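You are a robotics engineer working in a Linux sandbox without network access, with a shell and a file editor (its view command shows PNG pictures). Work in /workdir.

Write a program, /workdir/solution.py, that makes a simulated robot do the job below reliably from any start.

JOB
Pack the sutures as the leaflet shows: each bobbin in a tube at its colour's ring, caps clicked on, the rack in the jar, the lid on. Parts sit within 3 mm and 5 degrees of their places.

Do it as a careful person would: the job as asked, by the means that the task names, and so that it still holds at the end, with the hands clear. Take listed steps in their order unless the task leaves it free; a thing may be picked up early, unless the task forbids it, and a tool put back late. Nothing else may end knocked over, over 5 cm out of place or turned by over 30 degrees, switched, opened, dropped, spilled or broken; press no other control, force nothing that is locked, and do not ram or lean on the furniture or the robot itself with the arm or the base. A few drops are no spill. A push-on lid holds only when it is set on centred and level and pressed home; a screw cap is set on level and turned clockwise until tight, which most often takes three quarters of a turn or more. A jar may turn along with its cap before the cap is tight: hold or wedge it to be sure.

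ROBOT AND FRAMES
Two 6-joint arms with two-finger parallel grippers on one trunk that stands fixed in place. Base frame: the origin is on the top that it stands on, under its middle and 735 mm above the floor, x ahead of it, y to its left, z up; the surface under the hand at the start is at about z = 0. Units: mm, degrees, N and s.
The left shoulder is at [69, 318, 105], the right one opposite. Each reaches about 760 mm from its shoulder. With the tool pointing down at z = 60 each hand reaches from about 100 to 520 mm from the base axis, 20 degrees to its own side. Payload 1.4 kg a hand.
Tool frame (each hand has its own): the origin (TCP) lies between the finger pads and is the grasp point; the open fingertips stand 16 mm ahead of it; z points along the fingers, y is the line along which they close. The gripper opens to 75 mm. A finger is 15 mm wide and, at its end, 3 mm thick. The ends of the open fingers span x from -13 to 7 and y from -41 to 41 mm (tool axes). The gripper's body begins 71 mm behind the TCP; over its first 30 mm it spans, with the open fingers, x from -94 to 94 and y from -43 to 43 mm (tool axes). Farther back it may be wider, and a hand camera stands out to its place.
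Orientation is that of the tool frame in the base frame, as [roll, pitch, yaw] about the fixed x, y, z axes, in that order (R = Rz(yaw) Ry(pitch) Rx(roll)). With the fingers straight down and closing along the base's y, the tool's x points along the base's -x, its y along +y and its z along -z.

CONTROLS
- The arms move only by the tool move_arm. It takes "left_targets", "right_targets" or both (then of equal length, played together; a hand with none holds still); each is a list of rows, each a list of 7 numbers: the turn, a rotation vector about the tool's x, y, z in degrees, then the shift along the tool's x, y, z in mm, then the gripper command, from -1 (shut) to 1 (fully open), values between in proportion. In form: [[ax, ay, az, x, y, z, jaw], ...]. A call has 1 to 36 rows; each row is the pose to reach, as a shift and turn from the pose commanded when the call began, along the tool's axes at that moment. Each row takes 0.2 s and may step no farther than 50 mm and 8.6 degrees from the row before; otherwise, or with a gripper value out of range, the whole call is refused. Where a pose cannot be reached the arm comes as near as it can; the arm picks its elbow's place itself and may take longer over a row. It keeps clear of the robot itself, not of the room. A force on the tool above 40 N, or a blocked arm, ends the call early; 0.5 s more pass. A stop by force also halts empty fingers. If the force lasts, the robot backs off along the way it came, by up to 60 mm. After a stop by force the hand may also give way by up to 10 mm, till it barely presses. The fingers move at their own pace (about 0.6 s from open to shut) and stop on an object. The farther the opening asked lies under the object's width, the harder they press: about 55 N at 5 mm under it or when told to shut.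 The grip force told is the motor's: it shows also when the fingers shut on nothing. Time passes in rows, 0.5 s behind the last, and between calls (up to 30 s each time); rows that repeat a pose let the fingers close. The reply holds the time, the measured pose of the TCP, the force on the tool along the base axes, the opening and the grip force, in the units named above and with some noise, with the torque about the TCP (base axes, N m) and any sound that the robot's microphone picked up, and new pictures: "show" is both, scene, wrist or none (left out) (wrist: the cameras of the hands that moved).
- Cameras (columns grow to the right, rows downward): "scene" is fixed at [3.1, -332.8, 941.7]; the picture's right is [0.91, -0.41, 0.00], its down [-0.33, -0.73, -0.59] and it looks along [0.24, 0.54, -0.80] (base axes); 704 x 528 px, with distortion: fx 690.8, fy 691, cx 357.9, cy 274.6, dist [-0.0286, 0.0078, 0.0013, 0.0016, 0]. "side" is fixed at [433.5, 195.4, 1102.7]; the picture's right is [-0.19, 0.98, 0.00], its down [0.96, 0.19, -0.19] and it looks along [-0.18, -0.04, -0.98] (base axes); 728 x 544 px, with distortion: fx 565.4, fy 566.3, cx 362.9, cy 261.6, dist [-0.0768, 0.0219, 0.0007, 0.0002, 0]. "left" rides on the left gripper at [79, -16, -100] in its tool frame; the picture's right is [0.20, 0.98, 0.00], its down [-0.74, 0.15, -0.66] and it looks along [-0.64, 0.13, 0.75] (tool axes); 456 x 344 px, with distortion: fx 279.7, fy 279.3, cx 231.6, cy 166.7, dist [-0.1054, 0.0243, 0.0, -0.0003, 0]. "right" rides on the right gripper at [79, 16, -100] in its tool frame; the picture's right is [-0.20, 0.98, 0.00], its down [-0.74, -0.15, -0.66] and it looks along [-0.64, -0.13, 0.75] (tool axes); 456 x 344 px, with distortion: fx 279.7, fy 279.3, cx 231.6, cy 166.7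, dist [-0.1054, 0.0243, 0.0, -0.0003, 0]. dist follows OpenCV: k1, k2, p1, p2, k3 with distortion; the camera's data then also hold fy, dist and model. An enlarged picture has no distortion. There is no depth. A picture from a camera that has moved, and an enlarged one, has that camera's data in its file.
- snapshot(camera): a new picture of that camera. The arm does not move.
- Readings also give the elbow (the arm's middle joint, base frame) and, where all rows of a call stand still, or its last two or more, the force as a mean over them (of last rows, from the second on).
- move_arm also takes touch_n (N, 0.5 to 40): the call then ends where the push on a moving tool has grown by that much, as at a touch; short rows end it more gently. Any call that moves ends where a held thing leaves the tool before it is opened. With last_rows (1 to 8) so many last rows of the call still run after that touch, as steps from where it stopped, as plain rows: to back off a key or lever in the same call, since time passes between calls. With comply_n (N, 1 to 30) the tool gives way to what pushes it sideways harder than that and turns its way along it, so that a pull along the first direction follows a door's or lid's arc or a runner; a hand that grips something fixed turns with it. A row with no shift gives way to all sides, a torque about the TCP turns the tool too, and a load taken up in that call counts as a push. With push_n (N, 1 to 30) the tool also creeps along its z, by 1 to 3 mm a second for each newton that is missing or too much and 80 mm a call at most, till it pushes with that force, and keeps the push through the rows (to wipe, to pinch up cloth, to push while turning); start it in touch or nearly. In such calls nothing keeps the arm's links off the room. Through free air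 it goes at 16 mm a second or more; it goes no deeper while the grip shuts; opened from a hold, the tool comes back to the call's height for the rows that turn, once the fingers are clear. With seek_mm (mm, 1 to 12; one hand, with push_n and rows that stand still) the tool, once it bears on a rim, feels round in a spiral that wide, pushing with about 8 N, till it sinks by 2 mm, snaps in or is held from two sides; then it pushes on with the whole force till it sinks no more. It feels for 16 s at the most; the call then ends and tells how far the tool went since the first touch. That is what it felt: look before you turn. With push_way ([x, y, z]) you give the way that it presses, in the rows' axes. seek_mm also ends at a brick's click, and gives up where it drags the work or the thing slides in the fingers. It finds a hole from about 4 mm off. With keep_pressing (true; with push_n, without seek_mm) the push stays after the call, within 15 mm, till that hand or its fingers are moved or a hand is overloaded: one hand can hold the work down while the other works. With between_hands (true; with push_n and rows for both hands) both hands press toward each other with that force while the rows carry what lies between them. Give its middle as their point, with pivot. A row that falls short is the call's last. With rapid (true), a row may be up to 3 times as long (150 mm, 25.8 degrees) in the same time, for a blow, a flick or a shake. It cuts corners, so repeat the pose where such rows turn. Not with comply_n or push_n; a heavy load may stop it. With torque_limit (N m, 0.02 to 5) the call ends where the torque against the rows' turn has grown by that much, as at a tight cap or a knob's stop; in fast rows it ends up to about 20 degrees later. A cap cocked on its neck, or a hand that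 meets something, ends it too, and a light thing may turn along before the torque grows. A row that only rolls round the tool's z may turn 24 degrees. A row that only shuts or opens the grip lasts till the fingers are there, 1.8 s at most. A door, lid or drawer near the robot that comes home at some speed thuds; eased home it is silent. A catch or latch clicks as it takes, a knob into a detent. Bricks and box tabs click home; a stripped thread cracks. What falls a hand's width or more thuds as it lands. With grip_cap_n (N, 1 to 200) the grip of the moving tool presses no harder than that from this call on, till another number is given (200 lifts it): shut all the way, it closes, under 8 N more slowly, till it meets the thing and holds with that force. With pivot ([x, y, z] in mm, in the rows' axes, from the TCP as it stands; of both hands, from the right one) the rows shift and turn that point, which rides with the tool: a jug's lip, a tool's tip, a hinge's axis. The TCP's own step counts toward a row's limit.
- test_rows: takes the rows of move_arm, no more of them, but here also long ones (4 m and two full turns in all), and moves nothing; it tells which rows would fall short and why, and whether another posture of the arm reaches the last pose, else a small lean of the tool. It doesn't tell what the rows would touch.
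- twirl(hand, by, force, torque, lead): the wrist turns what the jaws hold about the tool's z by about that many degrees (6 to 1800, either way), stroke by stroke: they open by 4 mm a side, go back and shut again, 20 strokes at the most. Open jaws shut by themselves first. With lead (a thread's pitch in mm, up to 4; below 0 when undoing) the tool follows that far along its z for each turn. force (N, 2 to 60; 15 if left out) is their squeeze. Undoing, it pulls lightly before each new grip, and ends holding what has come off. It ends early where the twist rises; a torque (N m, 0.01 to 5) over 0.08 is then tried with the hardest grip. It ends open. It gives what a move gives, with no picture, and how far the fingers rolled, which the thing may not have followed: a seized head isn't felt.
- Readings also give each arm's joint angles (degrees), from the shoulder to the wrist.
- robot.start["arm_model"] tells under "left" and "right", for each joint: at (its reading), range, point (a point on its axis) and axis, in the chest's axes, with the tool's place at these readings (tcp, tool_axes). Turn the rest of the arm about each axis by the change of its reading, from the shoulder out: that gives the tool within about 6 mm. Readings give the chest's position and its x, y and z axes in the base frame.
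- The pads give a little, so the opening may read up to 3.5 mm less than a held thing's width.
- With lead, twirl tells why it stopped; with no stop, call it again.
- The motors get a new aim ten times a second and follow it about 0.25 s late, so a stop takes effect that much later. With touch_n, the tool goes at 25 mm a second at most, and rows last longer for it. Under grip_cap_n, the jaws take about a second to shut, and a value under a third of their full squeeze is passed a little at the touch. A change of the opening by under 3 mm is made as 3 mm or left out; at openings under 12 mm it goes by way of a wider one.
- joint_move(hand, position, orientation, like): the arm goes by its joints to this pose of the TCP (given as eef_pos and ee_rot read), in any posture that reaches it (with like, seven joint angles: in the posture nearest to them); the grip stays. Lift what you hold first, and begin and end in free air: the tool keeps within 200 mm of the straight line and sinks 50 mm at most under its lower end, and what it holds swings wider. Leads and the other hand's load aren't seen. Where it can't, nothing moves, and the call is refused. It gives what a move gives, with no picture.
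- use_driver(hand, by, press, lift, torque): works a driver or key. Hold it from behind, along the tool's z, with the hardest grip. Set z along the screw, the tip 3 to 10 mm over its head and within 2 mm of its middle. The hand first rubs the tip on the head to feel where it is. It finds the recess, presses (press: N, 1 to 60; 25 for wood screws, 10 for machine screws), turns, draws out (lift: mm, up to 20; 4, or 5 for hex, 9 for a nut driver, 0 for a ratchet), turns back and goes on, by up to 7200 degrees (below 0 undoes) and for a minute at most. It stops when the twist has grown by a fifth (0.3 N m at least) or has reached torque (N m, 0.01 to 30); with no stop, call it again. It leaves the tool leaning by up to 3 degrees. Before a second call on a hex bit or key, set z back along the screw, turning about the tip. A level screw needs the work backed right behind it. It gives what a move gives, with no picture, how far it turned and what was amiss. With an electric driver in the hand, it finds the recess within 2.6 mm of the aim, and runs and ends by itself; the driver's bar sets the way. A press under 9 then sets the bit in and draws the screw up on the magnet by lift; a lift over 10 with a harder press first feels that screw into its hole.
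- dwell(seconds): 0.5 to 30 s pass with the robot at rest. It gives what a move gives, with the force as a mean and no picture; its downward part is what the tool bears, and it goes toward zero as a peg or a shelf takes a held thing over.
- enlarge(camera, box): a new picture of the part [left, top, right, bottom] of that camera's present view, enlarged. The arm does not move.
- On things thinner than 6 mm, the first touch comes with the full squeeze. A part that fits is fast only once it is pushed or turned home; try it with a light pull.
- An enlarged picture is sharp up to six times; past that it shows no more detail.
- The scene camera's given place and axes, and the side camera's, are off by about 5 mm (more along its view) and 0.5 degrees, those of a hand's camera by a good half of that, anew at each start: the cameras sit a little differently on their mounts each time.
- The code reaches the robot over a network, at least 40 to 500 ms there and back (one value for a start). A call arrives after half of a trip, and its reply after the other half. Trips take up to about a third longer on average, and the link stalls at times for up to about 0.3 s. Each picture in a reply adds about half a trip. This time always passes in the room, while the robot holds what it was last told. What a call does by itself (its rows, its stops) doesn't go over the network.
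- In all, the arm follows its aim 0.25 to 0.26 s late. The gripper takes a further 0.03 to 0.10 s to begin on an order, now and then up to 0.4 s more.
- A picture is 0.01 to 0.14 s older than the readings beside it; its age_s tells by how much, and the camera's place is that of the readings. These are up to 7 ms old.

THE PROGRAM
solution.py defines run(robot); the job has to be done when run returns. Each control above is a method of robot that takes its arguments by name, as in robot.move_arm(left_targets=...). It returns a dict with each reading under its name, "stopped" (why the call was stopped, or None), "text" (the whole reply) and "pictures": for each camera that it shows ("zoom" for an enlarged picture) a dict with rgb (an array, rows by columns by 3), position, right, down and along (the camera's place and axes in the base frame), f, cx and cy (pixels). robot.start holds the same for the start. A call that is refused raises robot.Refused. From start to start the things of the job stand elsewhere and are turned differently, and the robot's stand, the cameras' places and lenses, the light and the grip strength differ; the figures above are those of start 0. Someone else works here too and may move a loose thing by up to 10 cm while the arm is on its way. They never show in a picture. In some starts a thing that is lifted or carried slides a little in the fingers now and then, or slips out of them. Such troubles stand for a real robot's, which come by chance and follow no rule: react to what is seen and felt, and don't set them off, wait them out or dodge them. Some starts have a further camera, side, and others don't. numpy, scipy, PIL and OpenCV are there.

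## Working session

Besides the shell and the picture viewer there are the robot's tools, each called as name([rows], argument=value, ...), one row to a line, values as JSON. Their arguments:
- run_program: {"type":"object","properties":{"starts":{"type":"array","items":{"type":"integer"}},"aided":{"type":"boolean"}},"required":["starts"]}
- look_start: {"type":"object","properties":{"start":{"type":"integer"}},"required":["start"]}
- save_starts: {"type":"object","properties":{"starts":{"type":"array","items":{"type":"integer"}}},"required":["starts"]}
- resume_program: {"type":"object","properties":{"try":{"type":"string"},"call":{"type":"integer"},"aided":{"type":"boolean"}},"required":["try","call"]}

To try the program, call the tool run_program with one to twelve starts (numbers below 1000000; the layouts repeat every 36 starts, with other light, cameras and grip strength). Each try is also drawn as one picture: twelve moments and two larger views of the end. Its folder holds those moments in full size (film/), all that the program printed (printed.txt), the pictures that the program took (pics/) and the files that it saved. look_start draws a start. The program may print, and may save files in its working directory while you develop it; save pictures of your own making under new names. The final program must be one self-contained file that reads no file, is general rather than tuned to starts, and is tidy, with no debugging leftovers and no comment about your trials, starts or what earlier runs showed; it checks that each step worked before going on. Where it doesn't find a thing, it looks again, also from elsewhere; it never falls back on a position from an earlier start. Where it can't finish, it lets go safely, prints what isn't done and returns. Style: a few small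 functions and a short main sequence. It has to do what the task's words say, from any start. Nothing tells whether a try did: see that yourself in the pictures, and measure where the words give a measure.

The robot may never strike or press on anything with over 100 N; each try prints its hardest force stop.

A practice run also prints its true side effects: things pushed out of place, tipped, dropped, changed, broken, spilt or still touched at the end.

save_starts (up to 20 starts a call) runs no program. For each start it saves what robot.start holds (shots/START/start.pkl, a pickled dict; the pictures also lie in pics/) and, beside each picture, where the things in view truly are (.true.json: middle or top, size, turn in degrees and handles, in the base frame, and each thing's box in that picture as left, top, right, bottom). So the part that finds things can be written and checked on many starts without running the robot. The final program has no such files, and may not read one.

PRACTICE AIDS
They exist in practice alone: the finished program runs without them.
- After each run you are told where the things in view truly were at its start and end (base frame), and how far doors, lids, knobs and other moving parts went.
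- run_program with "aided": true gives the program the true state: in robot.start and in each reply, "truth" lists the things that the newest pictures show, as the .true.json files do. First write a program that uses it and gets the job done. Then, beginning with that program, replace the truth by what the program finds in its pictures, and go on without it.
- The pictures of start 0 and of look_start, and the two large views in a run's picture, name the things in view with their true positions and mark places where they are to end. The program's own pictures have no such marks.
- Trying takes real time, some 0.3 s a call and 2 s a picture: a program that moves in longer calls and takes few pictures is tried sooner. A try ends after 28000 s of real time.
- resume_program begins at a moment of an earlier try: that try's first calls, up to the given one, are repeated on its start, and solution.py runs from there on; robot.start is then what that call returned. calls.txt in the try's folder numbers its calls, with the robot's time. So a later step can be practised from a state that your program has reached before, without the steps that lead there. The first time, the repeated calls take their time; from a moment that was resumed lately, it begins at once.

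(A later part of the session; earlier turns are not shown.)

```bash
cd /workdir && cat src/c_vision.py src/d_arm.py
```

```text
# ---------------------------------------------------------------- seeing

def camera_pose(shot):
    pose = shift(*shot["position"])
    pose[:3, :3] = Rotation.from_matrix(np.array([shot["right"], shot["down"], shot["along"]]).T).as_matrix()
    return pose


def sample(image, at, border=cv2.BORDER_REPLICATE):
    return cv2.remap(image, np.float32(at.real), np.float32(at.imag), cv2.INTER_LINEAR, borderMode=border)


class Picture:
    """An enlarged picture, which has no distortion, and the pose of its camera."""

    def __init__(self, shot, camera):
        self.shot, self.camera = shot, camera
        self.image = cv2.GaussianBlur(np.sqrt(128 * shot["rgb"].astype(np.float32)), (0, 0), 0.7)
        self.grain = max(0.3, 1.3 * np.median(norm(self.image[2::8, ::4] - self.image[:-2:8, ::4], axis=2)))
        tensor = ((cv2.Sobel(self.image, -1, 1, 0) + 1j * cv2.Sobel(self.image, -1, 0, 1)) ** 2).sum(2) / 64
        self.normals = np.dstack([tensor.real, tensor.imag]) / (abs(tensor) + self.grain ** 2)[..., None]

    def project(self, points):
        x, y, z = np.moveaxis((points - self.camera[:3, 3]) @ self.camera[:3, :3], -1, 0)
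        return (x + 1j * y) / np.maximum(z, 1) * self.shot["f"] + complex(self.shot["cx"], self.shot["cy"])

    def shows(self, at, margin=2):
        height, width = self.image.shape[:2]
        return (at.real > margin) & (at.imag > margin) & (at.real < width - margin) & (at.imag < height - margin)

    def pixel(self, pose):
        """The width of a pixel at this pose."""
        return norm((pose - self.camera)[:3, 3]) / self.shot["f"]

    def trace(self, shape, pose):
        """The shape's outline, where it lies in the picture, and its normals there."""
        points, directions = shape.outline((inv(pose) @ self.camera)[:3, 3])
        at, beside = (self.project(transform(pose, points + step * directions)) for step in (0, 0.1))
        return points, at, 1j * np.exp(1j * np.angle(beside - at))

    def match(self, shape, pose, shifts):
        """How well the outline runs along edges (up to 1), for each shift in the pose's own axes."""
        points, _, normal = self.trace(shape, pose)
        seen = sample(self.normals, self.project(transform(pose, points + shifts[:, None])), cv2.BORDER_CONSTANT)
        return (seen[..., 0] @ (normal ** 2).real + seen[..., 1] @ (normal ** 2).imag) / len(points)

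    def edges(self, at, normal, reach):
        """Offsets along each normal, and for each how surely an edge lies there (0 to 1)."""
        offsets = np.arange(-reach - 1.5, reach + 1.6, 0.5)
        level = sum(sample(self.image, at[:, None] + normal[:, None] * (offsets + 1j * aside)) for aside in range(-2, 3))
        slope = norm(level[:, 4:] - level[:, :-4], axis=2) / 5
        middle = slope[:, 1:-1]
        peaks = (middle >= slope[:, :-2]) & (middle > slope[:, 2:]) & self.shows(at)[:, None]
        return offsets[3:-3], peaks * middle ** 4 / (middle ** 4 + (2.5 * self.grain) ** 4)

    def fit(self, shape, start, spread, pivot=0.0, widths=(3, 2, 1.5, 1, 1)):
        """Move a pose till the shape's outline lies on edges. Returns it with the share of outline found.

        The spread tells how far it may be off along its own axes, and turned about them at the pivot's height.
        """
        def moved(motion):
            return start @ shift(z=pivot) @ to_pose(motion) @ shift(z=-pivot)

        motion, prior = np.zeros(6), np.diag(1 / np.square(spread))
        for width in widths:
            points, at, normal = self.trace(shape, moved(motion))
            nearby = np.array([moved(motion + step) for step in 0.01 * np.eye(6)])
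            slopes = ((self.project(transform(nearby, points)) - at) / normal).real.T / 0.01
            offsets, sureness = self.edges(at, normal, round(3 * width))
            step = np.zeros(6)
            for _ in range(5):
                share = sureness * np.exp(-0.5 * ((offsets - (slopes @ step)[:, None]) / width) ** 2)
                total = share.sum(1) + 1e-9
                weighted = slopes.T * total / (total + 0.3) / (2 * width) ** 2
                step = np.linalg.solve(weighted @ slopes + prior, weighted @ (share @ offsets / total) - prior @ motion)
            motion += step
        return moved(motion), share.max(1).sum() / max(self.shows(at).sum(), 0.6 * len(at))

    def locate(self, shape, guess, reach, spread, pivot=0.0):
        """Fit a shape that stands up to reach beside the guess."""
        step = max(1.5 * self.pixel(guess), reach / 50)
        shifts = space(square(0, reach, step).ravel(), 0)
        return self.fit(shape, guess @ shift(*shifts[self.match(shape, guess, shifts).argmax()]), spread, pivot)


def square(middle, half, step):
    line = step * np.arange(-(half // step), half // step + 1)
    return middle + line + 1j * line[:, None]


def score_map(pictures, shape, z, grid, size=40):
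    """The best match that any picture gives for the shape standing at each spot of the grid."""
    score = np.zeros(grid.shape, np.float32)
    for row, column in product(range(0, len(grid), size), repeat=2):
        patch = np.s_[row:row + size, column:column + size]
        middle, spots = grid[patch].mean(), grid[patch]
        for picture in pictures:
            if picture.shows(picture.project(space(spots[::13, ::13], z + shape.top / 2))).any():
                found = picture.match(shape, standing(middle, z), space(spots.ravel() - middle, 0))
                score[patch] = np.maximum(score[patch], found.reshape(spots.shape))
    return score


def pattern_map(score, step, slots, period):
    """For each spot, the best mean score over a turned pattern of slots, and that turn."""
    span = max(abs(slots).max(), 1)
    pad, size = int(span / step) + 2, len(score)
    padded = np.pad(maximum_filter(score, 2), pad)
    best, yaws = np.zeros_like(score), np.zeros_like(score)
    for yaw in np.arange(0, period, 57 * step / span):
        corners = np.round(slots * polar(yaw) / step + 0.5 + 0.5j) + pad * (1 + 1j)
        mean = sum(padded[int(at.imag):, int(at.real):][:size, :size] for at in corners) / len(slots)
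        yaws[mean > best] = yaw
        best = np.maximum(best, mean)
    return best, yaws


def sightings(pictures, shape, grid, taken=()):
    """The likeliest places of a thing, best first, as (match, pose); taken cylinders are left out."""
    sign, step = SIGNS[shape], abs(grid[0, 1] - grid[0, 0])
    score = score_map(pictures, sign.mark, sign.z, grid)
    for spot, radius, _ in taken:
        score[abs(grid - spot) < radius.real] = 0
    score, yaws = pattern_map(score, step, sign.slots, sign.period)
    for _ in range(4):
        best = score.argmax()
        yield score.flat[best], standing(grid.flat[best], 0, yaws.flat[best])
        score[abs(grid - grid.flat[best]) < 60] = 0


# ---------------------------------------------------------------- moving

OPEN = 75.0
SAFE_HEIGHT = 155.0     # over everything on the table
ERROR_SPREAD = np.array([0.7, 0.5, 0.5, 3, 2, 2.5] + [2, 2, 1, 0.15, 0.4, 0.01] + [0.7, 0.4, 0.7, 0.35, 0.35, 0.35])


def enlarge(robot, camera, target=None, half=0.0, pose=None):
    """An undistorted picture of the whole view, or of what lies within half of a target."""
    lens = robot.start["pictures"][camera]
    size = np.array(lens["rgb"].shape[1::-1])
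    box = np.r_[0, 0, size]
    if target is not None:
        local = inv(pose) @ np.r_[target, 1]
        ray = local[:2] / max(local[2], 1)
        middle = lens["f"] * ray * (1 + lens["dist"][0] * min(1, ray @ ray)) + [lens["cx"], lens["cy"]]
        extent = size * np.clip(lens["f"] * half / max(local[2], 1) / size[1], 1 / 12, 1 / 2)
        middle = np.clip(middle, extent, size - extent)
        box = np.r_[middle - extent, middle + extent]
    return robot.enlarge(camera=camera, box=[float(edge) for edge in box])["pictures"]["zoom"]


class Arm:
    """One arm, commanded in true poses: a model of its joint and camera errors corrects the readings."""

    def __init__(self, robot, hand):
        self.robot, self.hand = robot, hand
        self.side = 1 if hand == "left" else -1
        self.base = shift(60, 300 * self.side, 105)
        self.jaw, self.load = OPEN, None
        self.read(robot.start)
        self.told_mount = inv(self.reading) @ camera_pose(robot.start["pictures"][hand])
        self.finger_mount = self.told_mount
        self.assume(np.zeros(len(ERROR_SPREAD)))

    def assume(self, errors):
        """Take these joint offsets, this error of the base (as seen at home) and this of the camera."""
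        self.offsets = errors[:6]
        told, true = (shift(*forward(HOME + offsets)[:3, 3]) for offsets in (0, self.offsets))
        self.frame = self.base @ told @ to_pose(errors[6:12] + [0, 0, 0, 0, -0.7, 0]) @ inv(true)
        self.mount = to_pose(errors[12:]) @ self.finger_mount

    def read(self, reply):
        self.reading = shift(*reply[self.hand + "_eef_pos"])
        self.reading[:3, :3] = Rotation.from_euler("xyz", reply[self.hand + "_ee_rot"], degrees=True).as_matrix()
        self.opening = reply[self.hand + "_opening"]
        self.force = np.array(reply[self.hand + "_force"])

    def true(self, reading):
        return self.frame @ forward(inverse(inv(self.base) @ reading) + self.offsets)

    @property
    def pose(self):
        return self.true(self.reading)

    def joints(self, poses):
        return inverse(inv(self.frame) @ poses) - self.offsets

    def leeway(self, poses):
        """How far the joints stay from their limits."""
        joints = self.joints(poses)
        return np.minimum(joints - LOWEST, HIGHEST - joints).min(-1)

    def elbow_room(self, poses):
        """How far the camera, the hand and the fingertips stay from the arm's own foot and upper arm."""
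        spheres = np.array([(79, -20 * self.side, -123, 23), (-15, 25, -59, 46), (-15, -25, -59, 46), (0, 0, 0, 15)])
        swing, shoulder = np.moveaxis(self.joints(poses), -1, 0)[:2]
        gaps = []
        for link, low, high, radius in ((self.frame, -105, 26, 45),
                                        (self.frame @ spin(2, swing) @ shift(20) @ spin(1, shoulder), 0, 264, 42)):
            points = transform(inv(link) @ poses, spheres[:, :3])
            gaps.append(norm(points - space(0, np.clip(points[..., 2], low, high)), axis=-1) - radius - spheres[:, 3])
        return np.minimum(*gaps).min(-1)

    def look(self, target=None, half=0.0):
        shot = enlarge(self.robot, self.hand, target, half, self.pose @ self.mount)
        self.reading = camera_pose(shot) @ inv(self.told_mount)
        return Picture(shot, self.pose @ self.mount)

    def line(self, start, end, count=30):
        motion = to_motion(inv(start) @ end)
        poses = np.array([start @ to_pose(share * motion) for share in np.linspace(0, 1, count)])
        return np.clip(self.joints(poses), LOWEST + 1, HIGHEST - 1)

    def play(self, legs, step, **options):
        """Follow legs of joint angles, resting after each. Returns the last reply."""
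        poses = []
        for leg in legs:
            leg = self.base @ forward(leg)
            motions = to_motion(inv(leg[:-1]) @ leg[1:])
            effort = np.r_[0, np.cumsum(np.maximum(norm(motions[:, :3], axis=1) / step, norm(motions[:, 3:], axis=1) / 7))]
            for mark in np.linspace(0, effort[-1], int(effort[-1]) + 2)[1:]:
                i, share = divmod(min(np.interp(mark, effort, np.arange(len(leg))), len(motions) - 1e-6), 1)
                poses.append(leg[int(i)] @ to_pose(share * motions[int(i)]))
            poses.append(poses[-1])
        for first in range(0, len(poses), 36):
            motions = to_motion(inv(self.reading) @ poses[first:first + 36])
            rows = [[*motion[3:], *motion[:3], 2 * self.jaw / OPEN - 1] for motion in motions.tolist()]
            reply = self.robot.move_arm(**{self.hand + "_targets": rows}, **options)
            self.read(reply)
            if reply["stopped"]:
                break
        return reply

    def glide(self, goal, step=12, **options):
        return self.play([self.line(self.pose, goal)], step, **options)

    def settle(self, goal, tolerance=0.35):
        """Go straight to a pose and work off what the joints' friction leaves."""
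        for _ in range(6):
            reply = self.glide(goal)
            if reply["stopped"]:
                raise Trouble(reply["stopped"])
            if abs(flat(self.pose) - flat(goal)) < tolerance and abs(self.pose[2, 3] - goal[2, 3]) < 3 * tolerance:
                break

    def travel(self, goal):
        """Go up, over and down."""
        height = SAFE_HEIGHT + 11 + (self.load.shape.grip if self.load else 5)
        up, down = (self.line(end, shift(z=max(0, height - end[2, 3])) @ end) for end in (self.pose, goal))
        reply = self.play([up, np.linspace(up[-1], down[-1], 40), down[::-1]], 30 if self.load else 40)
        if reply["stopped"]:
            raise Trouble(reply["stopped"])

    def set_jaw(self, opening, **options):
        self.jaw = opening
        rows = [[0, 0, 0, 0, 0, 0, 2 * opening / OPEN - 1]]
        self.read(self.robot.move_arm(**{self.hand + "_targets": rows}, **options))

    def park(self):
        """Fold the arm up where it points, then swing it outward."""
        folded = [np.array([swing, -25, 110, 80, 0, 0]) for swing in (self.joints(self.pose)[0], 60 * self.side)]
        for joints in folded:
            self.travel(self.frame @ forward(joints + self.offsets))
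```

```bash
cd /workdir && cat src/e_plan.py src/f_find.py dev/x3.py dev/debug.py build.sh
```

```text
# ---------------------------------------------------------------- choosing how to hold the hand

PINCH = shift(-1, 0, 11)        # between the pads, near their tips
AZIMUTHS, TILTS = np.arange(-180, 180, 10), np.arange(-15, 61, 5)
HANDS = leaning(AZIMUTHS, TILTS[:, None]) @ inv(PINCH)


def strain(margin, scale):
    return np.where(margin > 0, np.exp(-np.maximum(margin, 0) / scale), np.inf)


def hand_room(poses, opening, posts):
    spheres = hand_spheres(opening)
    return clearance(transform(poses, spheres[:, :3]), spheres[:, 3], posts)


def hand_costs(arm, posts, pinch, rise, opening, watched):
    """A cost for each tilt and azimuth of a hand that rises from a pinch and sees a watched point."""
    poses = shift(*pinch) @ HANDS
    stroke = np.stack([poses, shift(z=rise) @ poses])
    aside = np.angle(polar(AZIMUTHS) / (flat(poses[0, 0]) - flat(arm.base)), deg=True)
    cost = (strain(arm.leeway(stroke).min(0) - 1.5, 4) + strain(arm.elbow_room(stroke).min(0), 10)
            + ((TILTS[:, None] - 20) / 50) ** 2 + (aside / 150) ** 2)
    able = cost < np.inf
    posts = posts[abs(posts[:, 0] - complex(*pinch[:2])) - posts[:, 1].real < 220]
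    cost[able] += 3 * strain(hand_room(poses[able], opening, posts) - 1.5, 2)
    cameras = stroke[1][able] @ arm.mount
    sight = watched + (cameras[:, None, :3, 3] - watched) * np.linspace(0.05, 0.7, 30)[:, None]
    screens = posts[posts[:, 2].real > watched[2] + 10] + [0, 9, 0]
    _, up, ahead = transform(inv(cameras), watched[None])[:, 0].T
    cost[able] += strain(clearance(sight, 0, screens) + 3, 3) + strain(up / ahead + 0.54, 0.03)
    return cost


# ---------------------------------------------------------------- finding the things

SMALL = (2, 2, 1, 0.5, 0.5, 1.5)


def viewpoints(arm, table, target, reach=260):
    """Poses well over the things, within reach of the arm's base, from which it sees a target; best first."""
    distances = np.arange(160, 800, 20)
    aims = transform(arm.mount, np.outer(distances, [0, -0.3, 1]))
    poses = shift(*target) @ leaning(AZIMUTHS, TILTS[:, None]) @ shift(*-aims.T)[:, None, None]
    out = flat(poses) - flat(arm.base)
    aside = abs(np.angle(out / (complex(*target[:2]) - flat(arm.base)), deg=True))
    good = (abs(poses[..., 2, 3] - 260) < 140) & (abs(out) < reach) & (out.real > 50) & (aside < 75)
    good[good] = (arm.leeway(poses[good]) > 4) & (arm.elbow_room(poses[good]) > 15)
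    good[good] = hand_room(poses[good], OPEN, table.posts()) > 18
    if not good.any():
        raise Trouble("the %s hand has no view of that spot" % arm.hand)
    cost = abs(TILTS[:, None] - 10) + abs(distances[:, None, None] - 280) / 12 + aside / 4
    return poses[good][np.argsort(cost[good])]


def view(arm, table, target, half):
    arm.travel(viewpoints(arm, table, target)[0])
    return arm.look(target, half)


def tiles(arm, middle, radius):
    """Spots around an arm whose views together cover a circle."""
    rings = ((160, 40), (260, 33), (400, 25), (600, 18))
    spots = sorted(((bearing, out) for out, step in rings for bearing in np.linspace(-100, 100, 200 // step + 1)))
    spots = np.array([flat(arm.base) + out * polar(bearing) for bearing, out in spots])
    return spots[abs(spots - middle) < radius + 60]


def sweep(arm, table, middle, radius):
    pictures = []
    for spot in tiles(arm, middle, radius):
        with suppress(Trouble):
            pictures.append(view(arm, table, space(spot, 40), 160))
    return pictures


def find(arm, table, shape, pictures, grid, itself=None):
    """The pose of the likeliest thing of this shape in the pictures that a second look bears out."""
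    sign, taken = SIGNS[shape], table.posts(itself)[1:]
    for _, guess in sightings(pictures, shape, grid, taken):
        with suppress(Trouble):
            closer = [view(arm, table, space(flat(guess @ standing(spot)), sign.mark.top / 2), 110)
                      for spot in sign.slots[len(sign.slots) // 6::3]]
            match, pose = next(sightings(closer, shape, square(flat(guess), shape.span + 30, 1.0), taken))
            if shape.lines:
                match = (match + max(picture.locate(shape, pose, 4, SMALL)[1] for picture in closer)) / 2
            if match > sign.least:
                return pose
    raise Trouble("the %s is not to be seen" % shape.name)


def fit_fingers(arm):
    """Find where the hand's camera sits, from its view of the open fingers."""
    arm.set_jaw(OPEN)
    picture = Picture(enlarge(arm.robot, arm.hand), arm.told_mount)
    shifts = np.array(list(product(np.arange(-10, 10.1, 0.8), repeat=3)))
    start = shift(*shifts[picture.match(FINGERS, np.eye(4), shifts).argmax()])
    fingers, _ = picture.fit(FINGERS, start, [3, 3, 3, 0.01, 0.01, 0.01])
    arm.finger_mount = inv(fingers) @ arm.told_mount
    arm.assume(np.zeros(len(ERROR_SPREAD)))


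def sight_rack(arm, spot, half):
    """The rack's pose in the frame of a camera that may be some degrees off its reading."""
    picture = arm.look(space(spot, 40), half)
    grid, camera, guesses = square(spot, half, 2.0), picture.camera, []
    for lean in product((-6, -3, 0, 3, 6), repeat=2):
        picture.camera = displaced(camera, [0, 0, 0, *lean, 0])
        match, pose = next(sightings([picture], RACK, grid))
        guesses.append((match, inv(picture.camera) @ pose))
    picture.camera = np.eye(4)
    pose, share = picture.fit(RACK, max(guesses, key=itemgetter(0))[1], [9, 9, 9, 3, 3, 3], 40, (5, 4, 3, 2, 1.5, 1, 1))
    if share < 0.55:
        raise Trouble("the rack is not to be seen")
    return pose


def solve_errors(arm, views):
    """Fit the arm's errors to its views of the rack. Returns the rack's pose and the worst misfit."""
    def racks():
        return np.array([arm.true(reading) @ arm.mount @ seen for reading, seen in views]) @ shift(z=40)

    def misfit(unknowns):
        arm.assume(unknowns[3:] * ERROR_SPREAD)
        off = to_motion(inv(standing(complex(*unknowns[:2]), 40, unknowns[2])) @ racks())
        off[:, 5] = (off[:, 5] + 30) % 60 - 30
        return np.r_[(off / np.repeat([0.6, 0.12], 3)).ravel(), unknowns[3:]]

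    first = racks()[0]
    start = np.r_[first[:2, 3], np.degrees(np.arctan2(first[1, 0], first[0, 0])), 0 * ERROR_SPREAD]
    best = least_squares(misfit, start).x
    return standing(complex(*best[:2]), 0, best[2]), abs(misfit(best)).max()


def calibrate(arm, table, rack):
    """Learn the arm's errors, and the rack's pose, from views of the rack."""
    views, visited = [], []
    for _ in range(16):
        spot = flat(rack.pose)
        reach = np.clip(abs(spot - flat(arm.base)), 260, 380) if views else 260
        poses = viewpoints(arm, table, space(spot, 40), reach)
        poses = poses[:2 * len(poses) // 3 + 1]
        joints = arm.joints(poses)
        novelty = np.min([norm(joints - other, axis=1) for other in visited or [joints]], axis=0)
        arm.travel(poses[novelty.argmax()])
        visited.append(joints[novelty.argmax()])
        seen = sight_rack(arm, spot, 75 if len(views) > 1 else 120)
        views.append((arm.reading, seen))
        rack.pose, worst = solve_errors(arm, views)
        if len(views) == 8:
            return


def rack_guesses(robot, arms):
    """Where the rack may be: as the fixed cameras see it, then all around the arms."""
    for camera in sorted({"scene", "side"} & set(robot.start["pictures"]), reverse=True):
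        shot = enlarge(robot, camera)
        match, pose = next(sightings([Picture(shot, camera_pose(shot))], RACK, square(400, 600, 2.0)))
        if match > 0.4:
            yield flat(pose)
    for arm in arms:
        yield from tiles(arm, flat(arm.base) + 200, 250)


def nearest(arms, spot):
    return min(arms, key=lambda arm: abs(flat(arm.base) - spot))


def survey(robot, arms, table):
    for arm in arms:
        fit_fingers(arm)
        arm.park()
    rack = table.add(RACK, table, np.eye(4))
    for spot in rack_guesses(robot, arms):
        arm, rack.pose = nearest(arms, spot), standing(spot)
        with suppress(Trouble):
            calibrate(arm, table, rack)
            break
        arm.park()
    else:
        raise Trouble("the rack is not to be seen")
    pictures = sweep(arm, table, flat(rack.pose), 430)
    for shape, part in ((BOBBIN_BLOCK, BOBBIN), (TRAY, CAP), (LID, None), (TUBE_BLOCK, TUBE), (JAR, None)):
        thing = table.add(shape, table, find(arm, table, shape, pictures, square(flat(rack.pose), 540, 1.5)))
        for spot in SIGNS[shape].slots if part else ():
            table.add(part, thing, standing(spot, SIGNS[shape].z))
    return arm


HOVER = 30
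MOUTHS = {TUBE: 40, BOBBIN: 76, CAP: 76}
RELEASES = {TUBE: (6,), BOBBIN: (38, 46, 54), CAP: (66,)}
SEATS = {TUBE: 4, BOBBIN: 5.5, CAP: 66}

def point(thing, z): return transform(thing.pose, space(MIDDLE, z))[0]

def plan(arm, table, rack, parts, holes):
    shape = parts[0].shape; best = (np.inf,)
    picks = [hand_costs(arm, table.posts(p), point(p, shape.grip), HOVER, shape.width + 12, point(p, shape.top)) for p in parts]
    for hole in holes:
        spot = flat(rack.pose @ standing(HOLES[hole])); posts = table.posts()
        if shape is CAP: posts = posts[abs(posts[:, 0] - spot) > 3]
        for z in RELEASES[shape]:
            put = hand_costs(arm, posts, space(spot, z + shape.grip), MOUTHS[shape] + 6 - z, shape.width + 6, space(spot, MOUTHS[shape])) + (z - RELEASES[shape][0]) / 40
            for p, pick in zip(parts, picks):
                total = pick.min(1) + put.min(1); t = total.argmin()
                if total[t] < best[0]: best = (total[t], p, hole, z, t, pick[t].argmin(), put[t].argmin())
    log('PLAN', shape.name, round(best[0], 2), 'hole', best[2], 'z', best[3], 'tilt', TILTS[best[4]], 'az', AZIMUTHS[best[5]], AZIMUTHS[best[6]])
    return best[1:]

def take(arm, thing, hand):
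    shape = thing.shape
    arm.jaw = shape.width + 14
    arm.travel(shift(*point(thing, shape.grip + HOVER)) @ hand)
    seen = thing.showing
    picture = arm.look(point(thing, (seen.hidden + shape.top) / 2), 38)
    thing.pose, share = picture.locate(seen, thing.pose, 12, (3, 3, 1.5, 1, 1, .01), shape.grip)
    grasp = shift(*point(thing, shape.grip)) @ hand
    arm.settle(shift(z=HOVER - 8) @ grasp)
    arm.settle(grasp)
    picture = arm.look(point(thing, (seen.hidden + shape.top) / 2), 38)
    thing.pose, share = picture.fit(seen, thing.pose, (1, 1, 1, 1, 1, .01), shape.grip)
    arm.set_jaw(0, grip_cap_n=25)
    thing.pose = thing.pose @ spin(2, -np.angle(complex(*thing.pose[:2, 0]), deg=True) + np.angle(-complex(*hand[:2, 0]), deg=True))
    picture = arm.look(point(thing, (seen.hidden + shape.top) / 2), 38)
    thing.pose, share = picture.fit(seen, thing.pose, (1, 1, 1, 1, 1, .01), shape.grip)
    thing.put_on(arm); arm.load = thing
    log('HELD', to_motion(inv(inv(hand) @ spin(2, np.angle(-complex(*hand[:2, 0]), deg=True))) @ thing.local @ shift(z=shape.grip)))
    arm.glide(shift(z=HOVER + 10) @ grasp)
    picture = arm.look(point(thing, shape.top / 2), 45 if shape is not CAP else 22)
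    thing.pose, share = picture.fit(shape, thing.pose, (1, .5, 1, .5, 2, .01), shape.grip)

def insert(arm, table, rack, hole, z, azimuth):
    thing = arm.load; shape = thing.shape; mouth = MOUTHS[shape]
    tube = next((t for t in table.all(TUBE, rack) if abs(flat(t.local) - HOLES[hole]) < 8), None)
    def goal(z):
        spot = complex(*point(tube, 72)[:2]) if tube else flat(rack.pose @ standing(HOLES[hole]))
        return standing(spot, rack.pose[2, 3] + z, azimuth) @ inv(thing.local)
    arm.travel(goal(mouth + 12))
    for gap in (12, 4, 4):
        if gap < 12: arm.settle(goal(mouth + gap))
        picture = arm.look(point(rack, 45), 60)
        rack.pose, share = picture.locate(RACK, rack.pose, 8 if gap > 4 else 1, (3, 3, 2, .4, .4, 1), 40)
        picture = arm.look(point(thing, shape.top / 3), 45 if shape is not CAP else 25)
        thing.pose, share = picture.fit(shape, thing.pose, (1, .5, 1, .5, 2, .01), shape.grip)
        if tube: tube.pose, share = picture.locate(tube.showing, tube.pose, 2, (.5, .5, .5, 1, 1, .01), 20)
    arm.settle(goal(mouth + 3))
    log('DESCEND')
    if shape is CAP:
        for d in (0, -3, -6, -9, -12, -15, -18):
            arm.glide(goal(mouth + d), 3); log('   foot', (inv(rack.pose) @ thing.pose)[2, 3])
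            arm.look(point(thing, 0), 22)
    else:
        arm.glide(goal(mouth - 8), 3); log('   foot', (inv(rack.pose) @ thing.pose)[2, 3])
        arm.look(point(thing, 20), 30)
        arm.glide(goal(z), 6); log('   foot', (inv(rack.pose) @ thing.pose)[2, 3])
    arm.look(point(thing, shape.top * .7), 40)
    arm.set_jaw(shape.width + 6)
    arm.load = None; thing.put_on(rack); thing.local = standing(HOLES[hole], SEATS[shape])
    arm.settle(shift(z=HOVER) @ arm.pose, 2)
    picture = arm.look(space(flat(thing.pose), 62), 32)
    thing.pose, share = picture.locate(thing.showing, thing.pose, 2, (.5, .5, 2, 1, 1, .01), 20)

def run(robot):
    arms = [Arm(robot, hand) for hand in ("left", "right")]
    table = Table()
    arm = survey(robot, arms, table)
    rack = table.all(RACK)[0]
    for t in table.things:
        if t.on is table: log('FOUND', t.shape.name, np.round(flat(t.pose), 1))
    holes = list(range(6)); done = []
    for shape, count in ((TUBE, 3), (BOBBIN, 2), (CAP, 2)):
        for _ in range(count):
            parts = [p for p in table.all(shape) if p.on is not rack]
            part, hole, z, t, a, b = plan(arm, table, rack, parts, holes)
            holes.remove(hole); done.append(hole)
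            take(arm, part, HANDS[t, a])
            insert(arm, table, rack, hole, z, AZIMUTHS[b])
        holes, done = done, []
    view(arm, table, point(rack, 60), 70)


# ================================================================ debugging wrapper (dev only)
import pickle, time, traceback, os
np.set_printoptions(precision=2, suppress=True, linewidth=200)
LOG = open('log.txt', 'w', buffering=1)
STATE = dict(n=0, clock=0, truth={}, fits=[], shots={})
def log(*a): print(f"[{STATE['n']:3d} {STATE['clock']:6.1f}]", *a, file=LOG)
class Spy:
    def __init__(self, robot): self._r = robot
    def __getattr__(self, name):
        f = getattr(self._r, name)
        if name not in ('move_arm', 'enlarge', 'test_rows', 'dwell', 'snapshot', 'joint_move'): return f
        def call(**kw):
            r = f(**kw); STATE['n'] += 1; STATE['clock'] = r.get('clock', STATE['clock'])
            if r.get('truth'): STATE['truth'] = r['truth']
            if name == 'enlarge':
                r['pictures']['zoom']['id'] = STATE['n']; STATE['shots'][STATE['n']] = dict(r['pictures']['zoom'], truth=r.get('truth'))
            if name == 'move_arm':
                h = 'left' if 'left_targets' in kw else 'right'; rows = kw[h + '_targets']
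                extra = {k: v for k, v in r.items() if not k.startswith(('left', 'right', 'chest')) and k not in ('pictures', 'text', 'clock', 'truth') and v}
                log(f"   {h[0]} {len(rows):2d}rows last{np.array(rows[-1])[3:]} pos{np.array(r[h+'_eef_pos'])} F{np.array(r[h+'_force'])} open {r[h+'_opening']} gf {r[h+'_gripper_force']}",
                    {k: v for k, v in kw.items() if 'targets' not in k} or '', extra or '')
            return r
        return call
def wrap(owner, name, after):
    f = getattr(owner, name) if owner else globals()[name]
    def g(*a, **k):
        try: r = f(*a, **k)
        except Trouble as e:
            log(name, 'TROUBLE', e); raise
        after(r, *a, **k); return r
    setattr(owner, name, g) if owner else globals().__setitem__(name, g)
def after_fit(r, pic, shape, start, spread, pivot=0, widths=None):
    name = getattr(shape, 'name', 'fingers')
    STATE['fits'].append(dict(id=pic.shot.get('id'), camera=pic.camera, name=name, hidden=getattr(shape, 'hidden', 0), start=start, spread=spread, pivot=pivot, pose=r[0], share=r[1]))
    log(f" fit {name} pic{pic.shot.get('id')} share {r[1]:.2f} at{r[0][:3,3]} lean{np.degrees(r[0][:2,2])} moved{to_motion(inv(start@shift(z=pivot))@r[0]@shift(z=pivot))}")
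wrap(Picture, 'fit', after_fit)
wrap(None, 'solve_errors', lambda r, arm, views: log(' errors', len(views), 'rack', r[0][:2, 3], 'worst', round(r[1], 1), 'offsets', arm.offsets))
_sightings = sightings
def sightings(pictures, shape, grid, taken=()):
    found = list(_sightings(pictures, shape, grid, taken))
    if not (shape is RACK and grid.size < 20000): log(' sightings', shape.name, 'pics', [p.shot.get('id') for p in pictures][:3], len(pictures), ' '.join(f'{m:.2f}@{flat(p):.0f}' for m, p in found))
    return iter(found)
_run = run
def run(robot):
    t0 = time.time()
    try: _run(Spy(robot))
    except Exception: log(traceback.format_exc()); print(traceback.format_exc()[-300:])
    log('done; real', round(time.time() - t0), 'cpu', round(time.process_time()))
    pickle.dump(STATE, open('state.pkl', 'wb'))
#!/bin/bash
# usage: build.sh [extra files appended after the program]
cd /workdir; cat src/[a-z]_*.py "$@" > solution.py; python -c "import ast;ast.parse(open('/workdir/solution.py').read())"; wc -l solution.py
```

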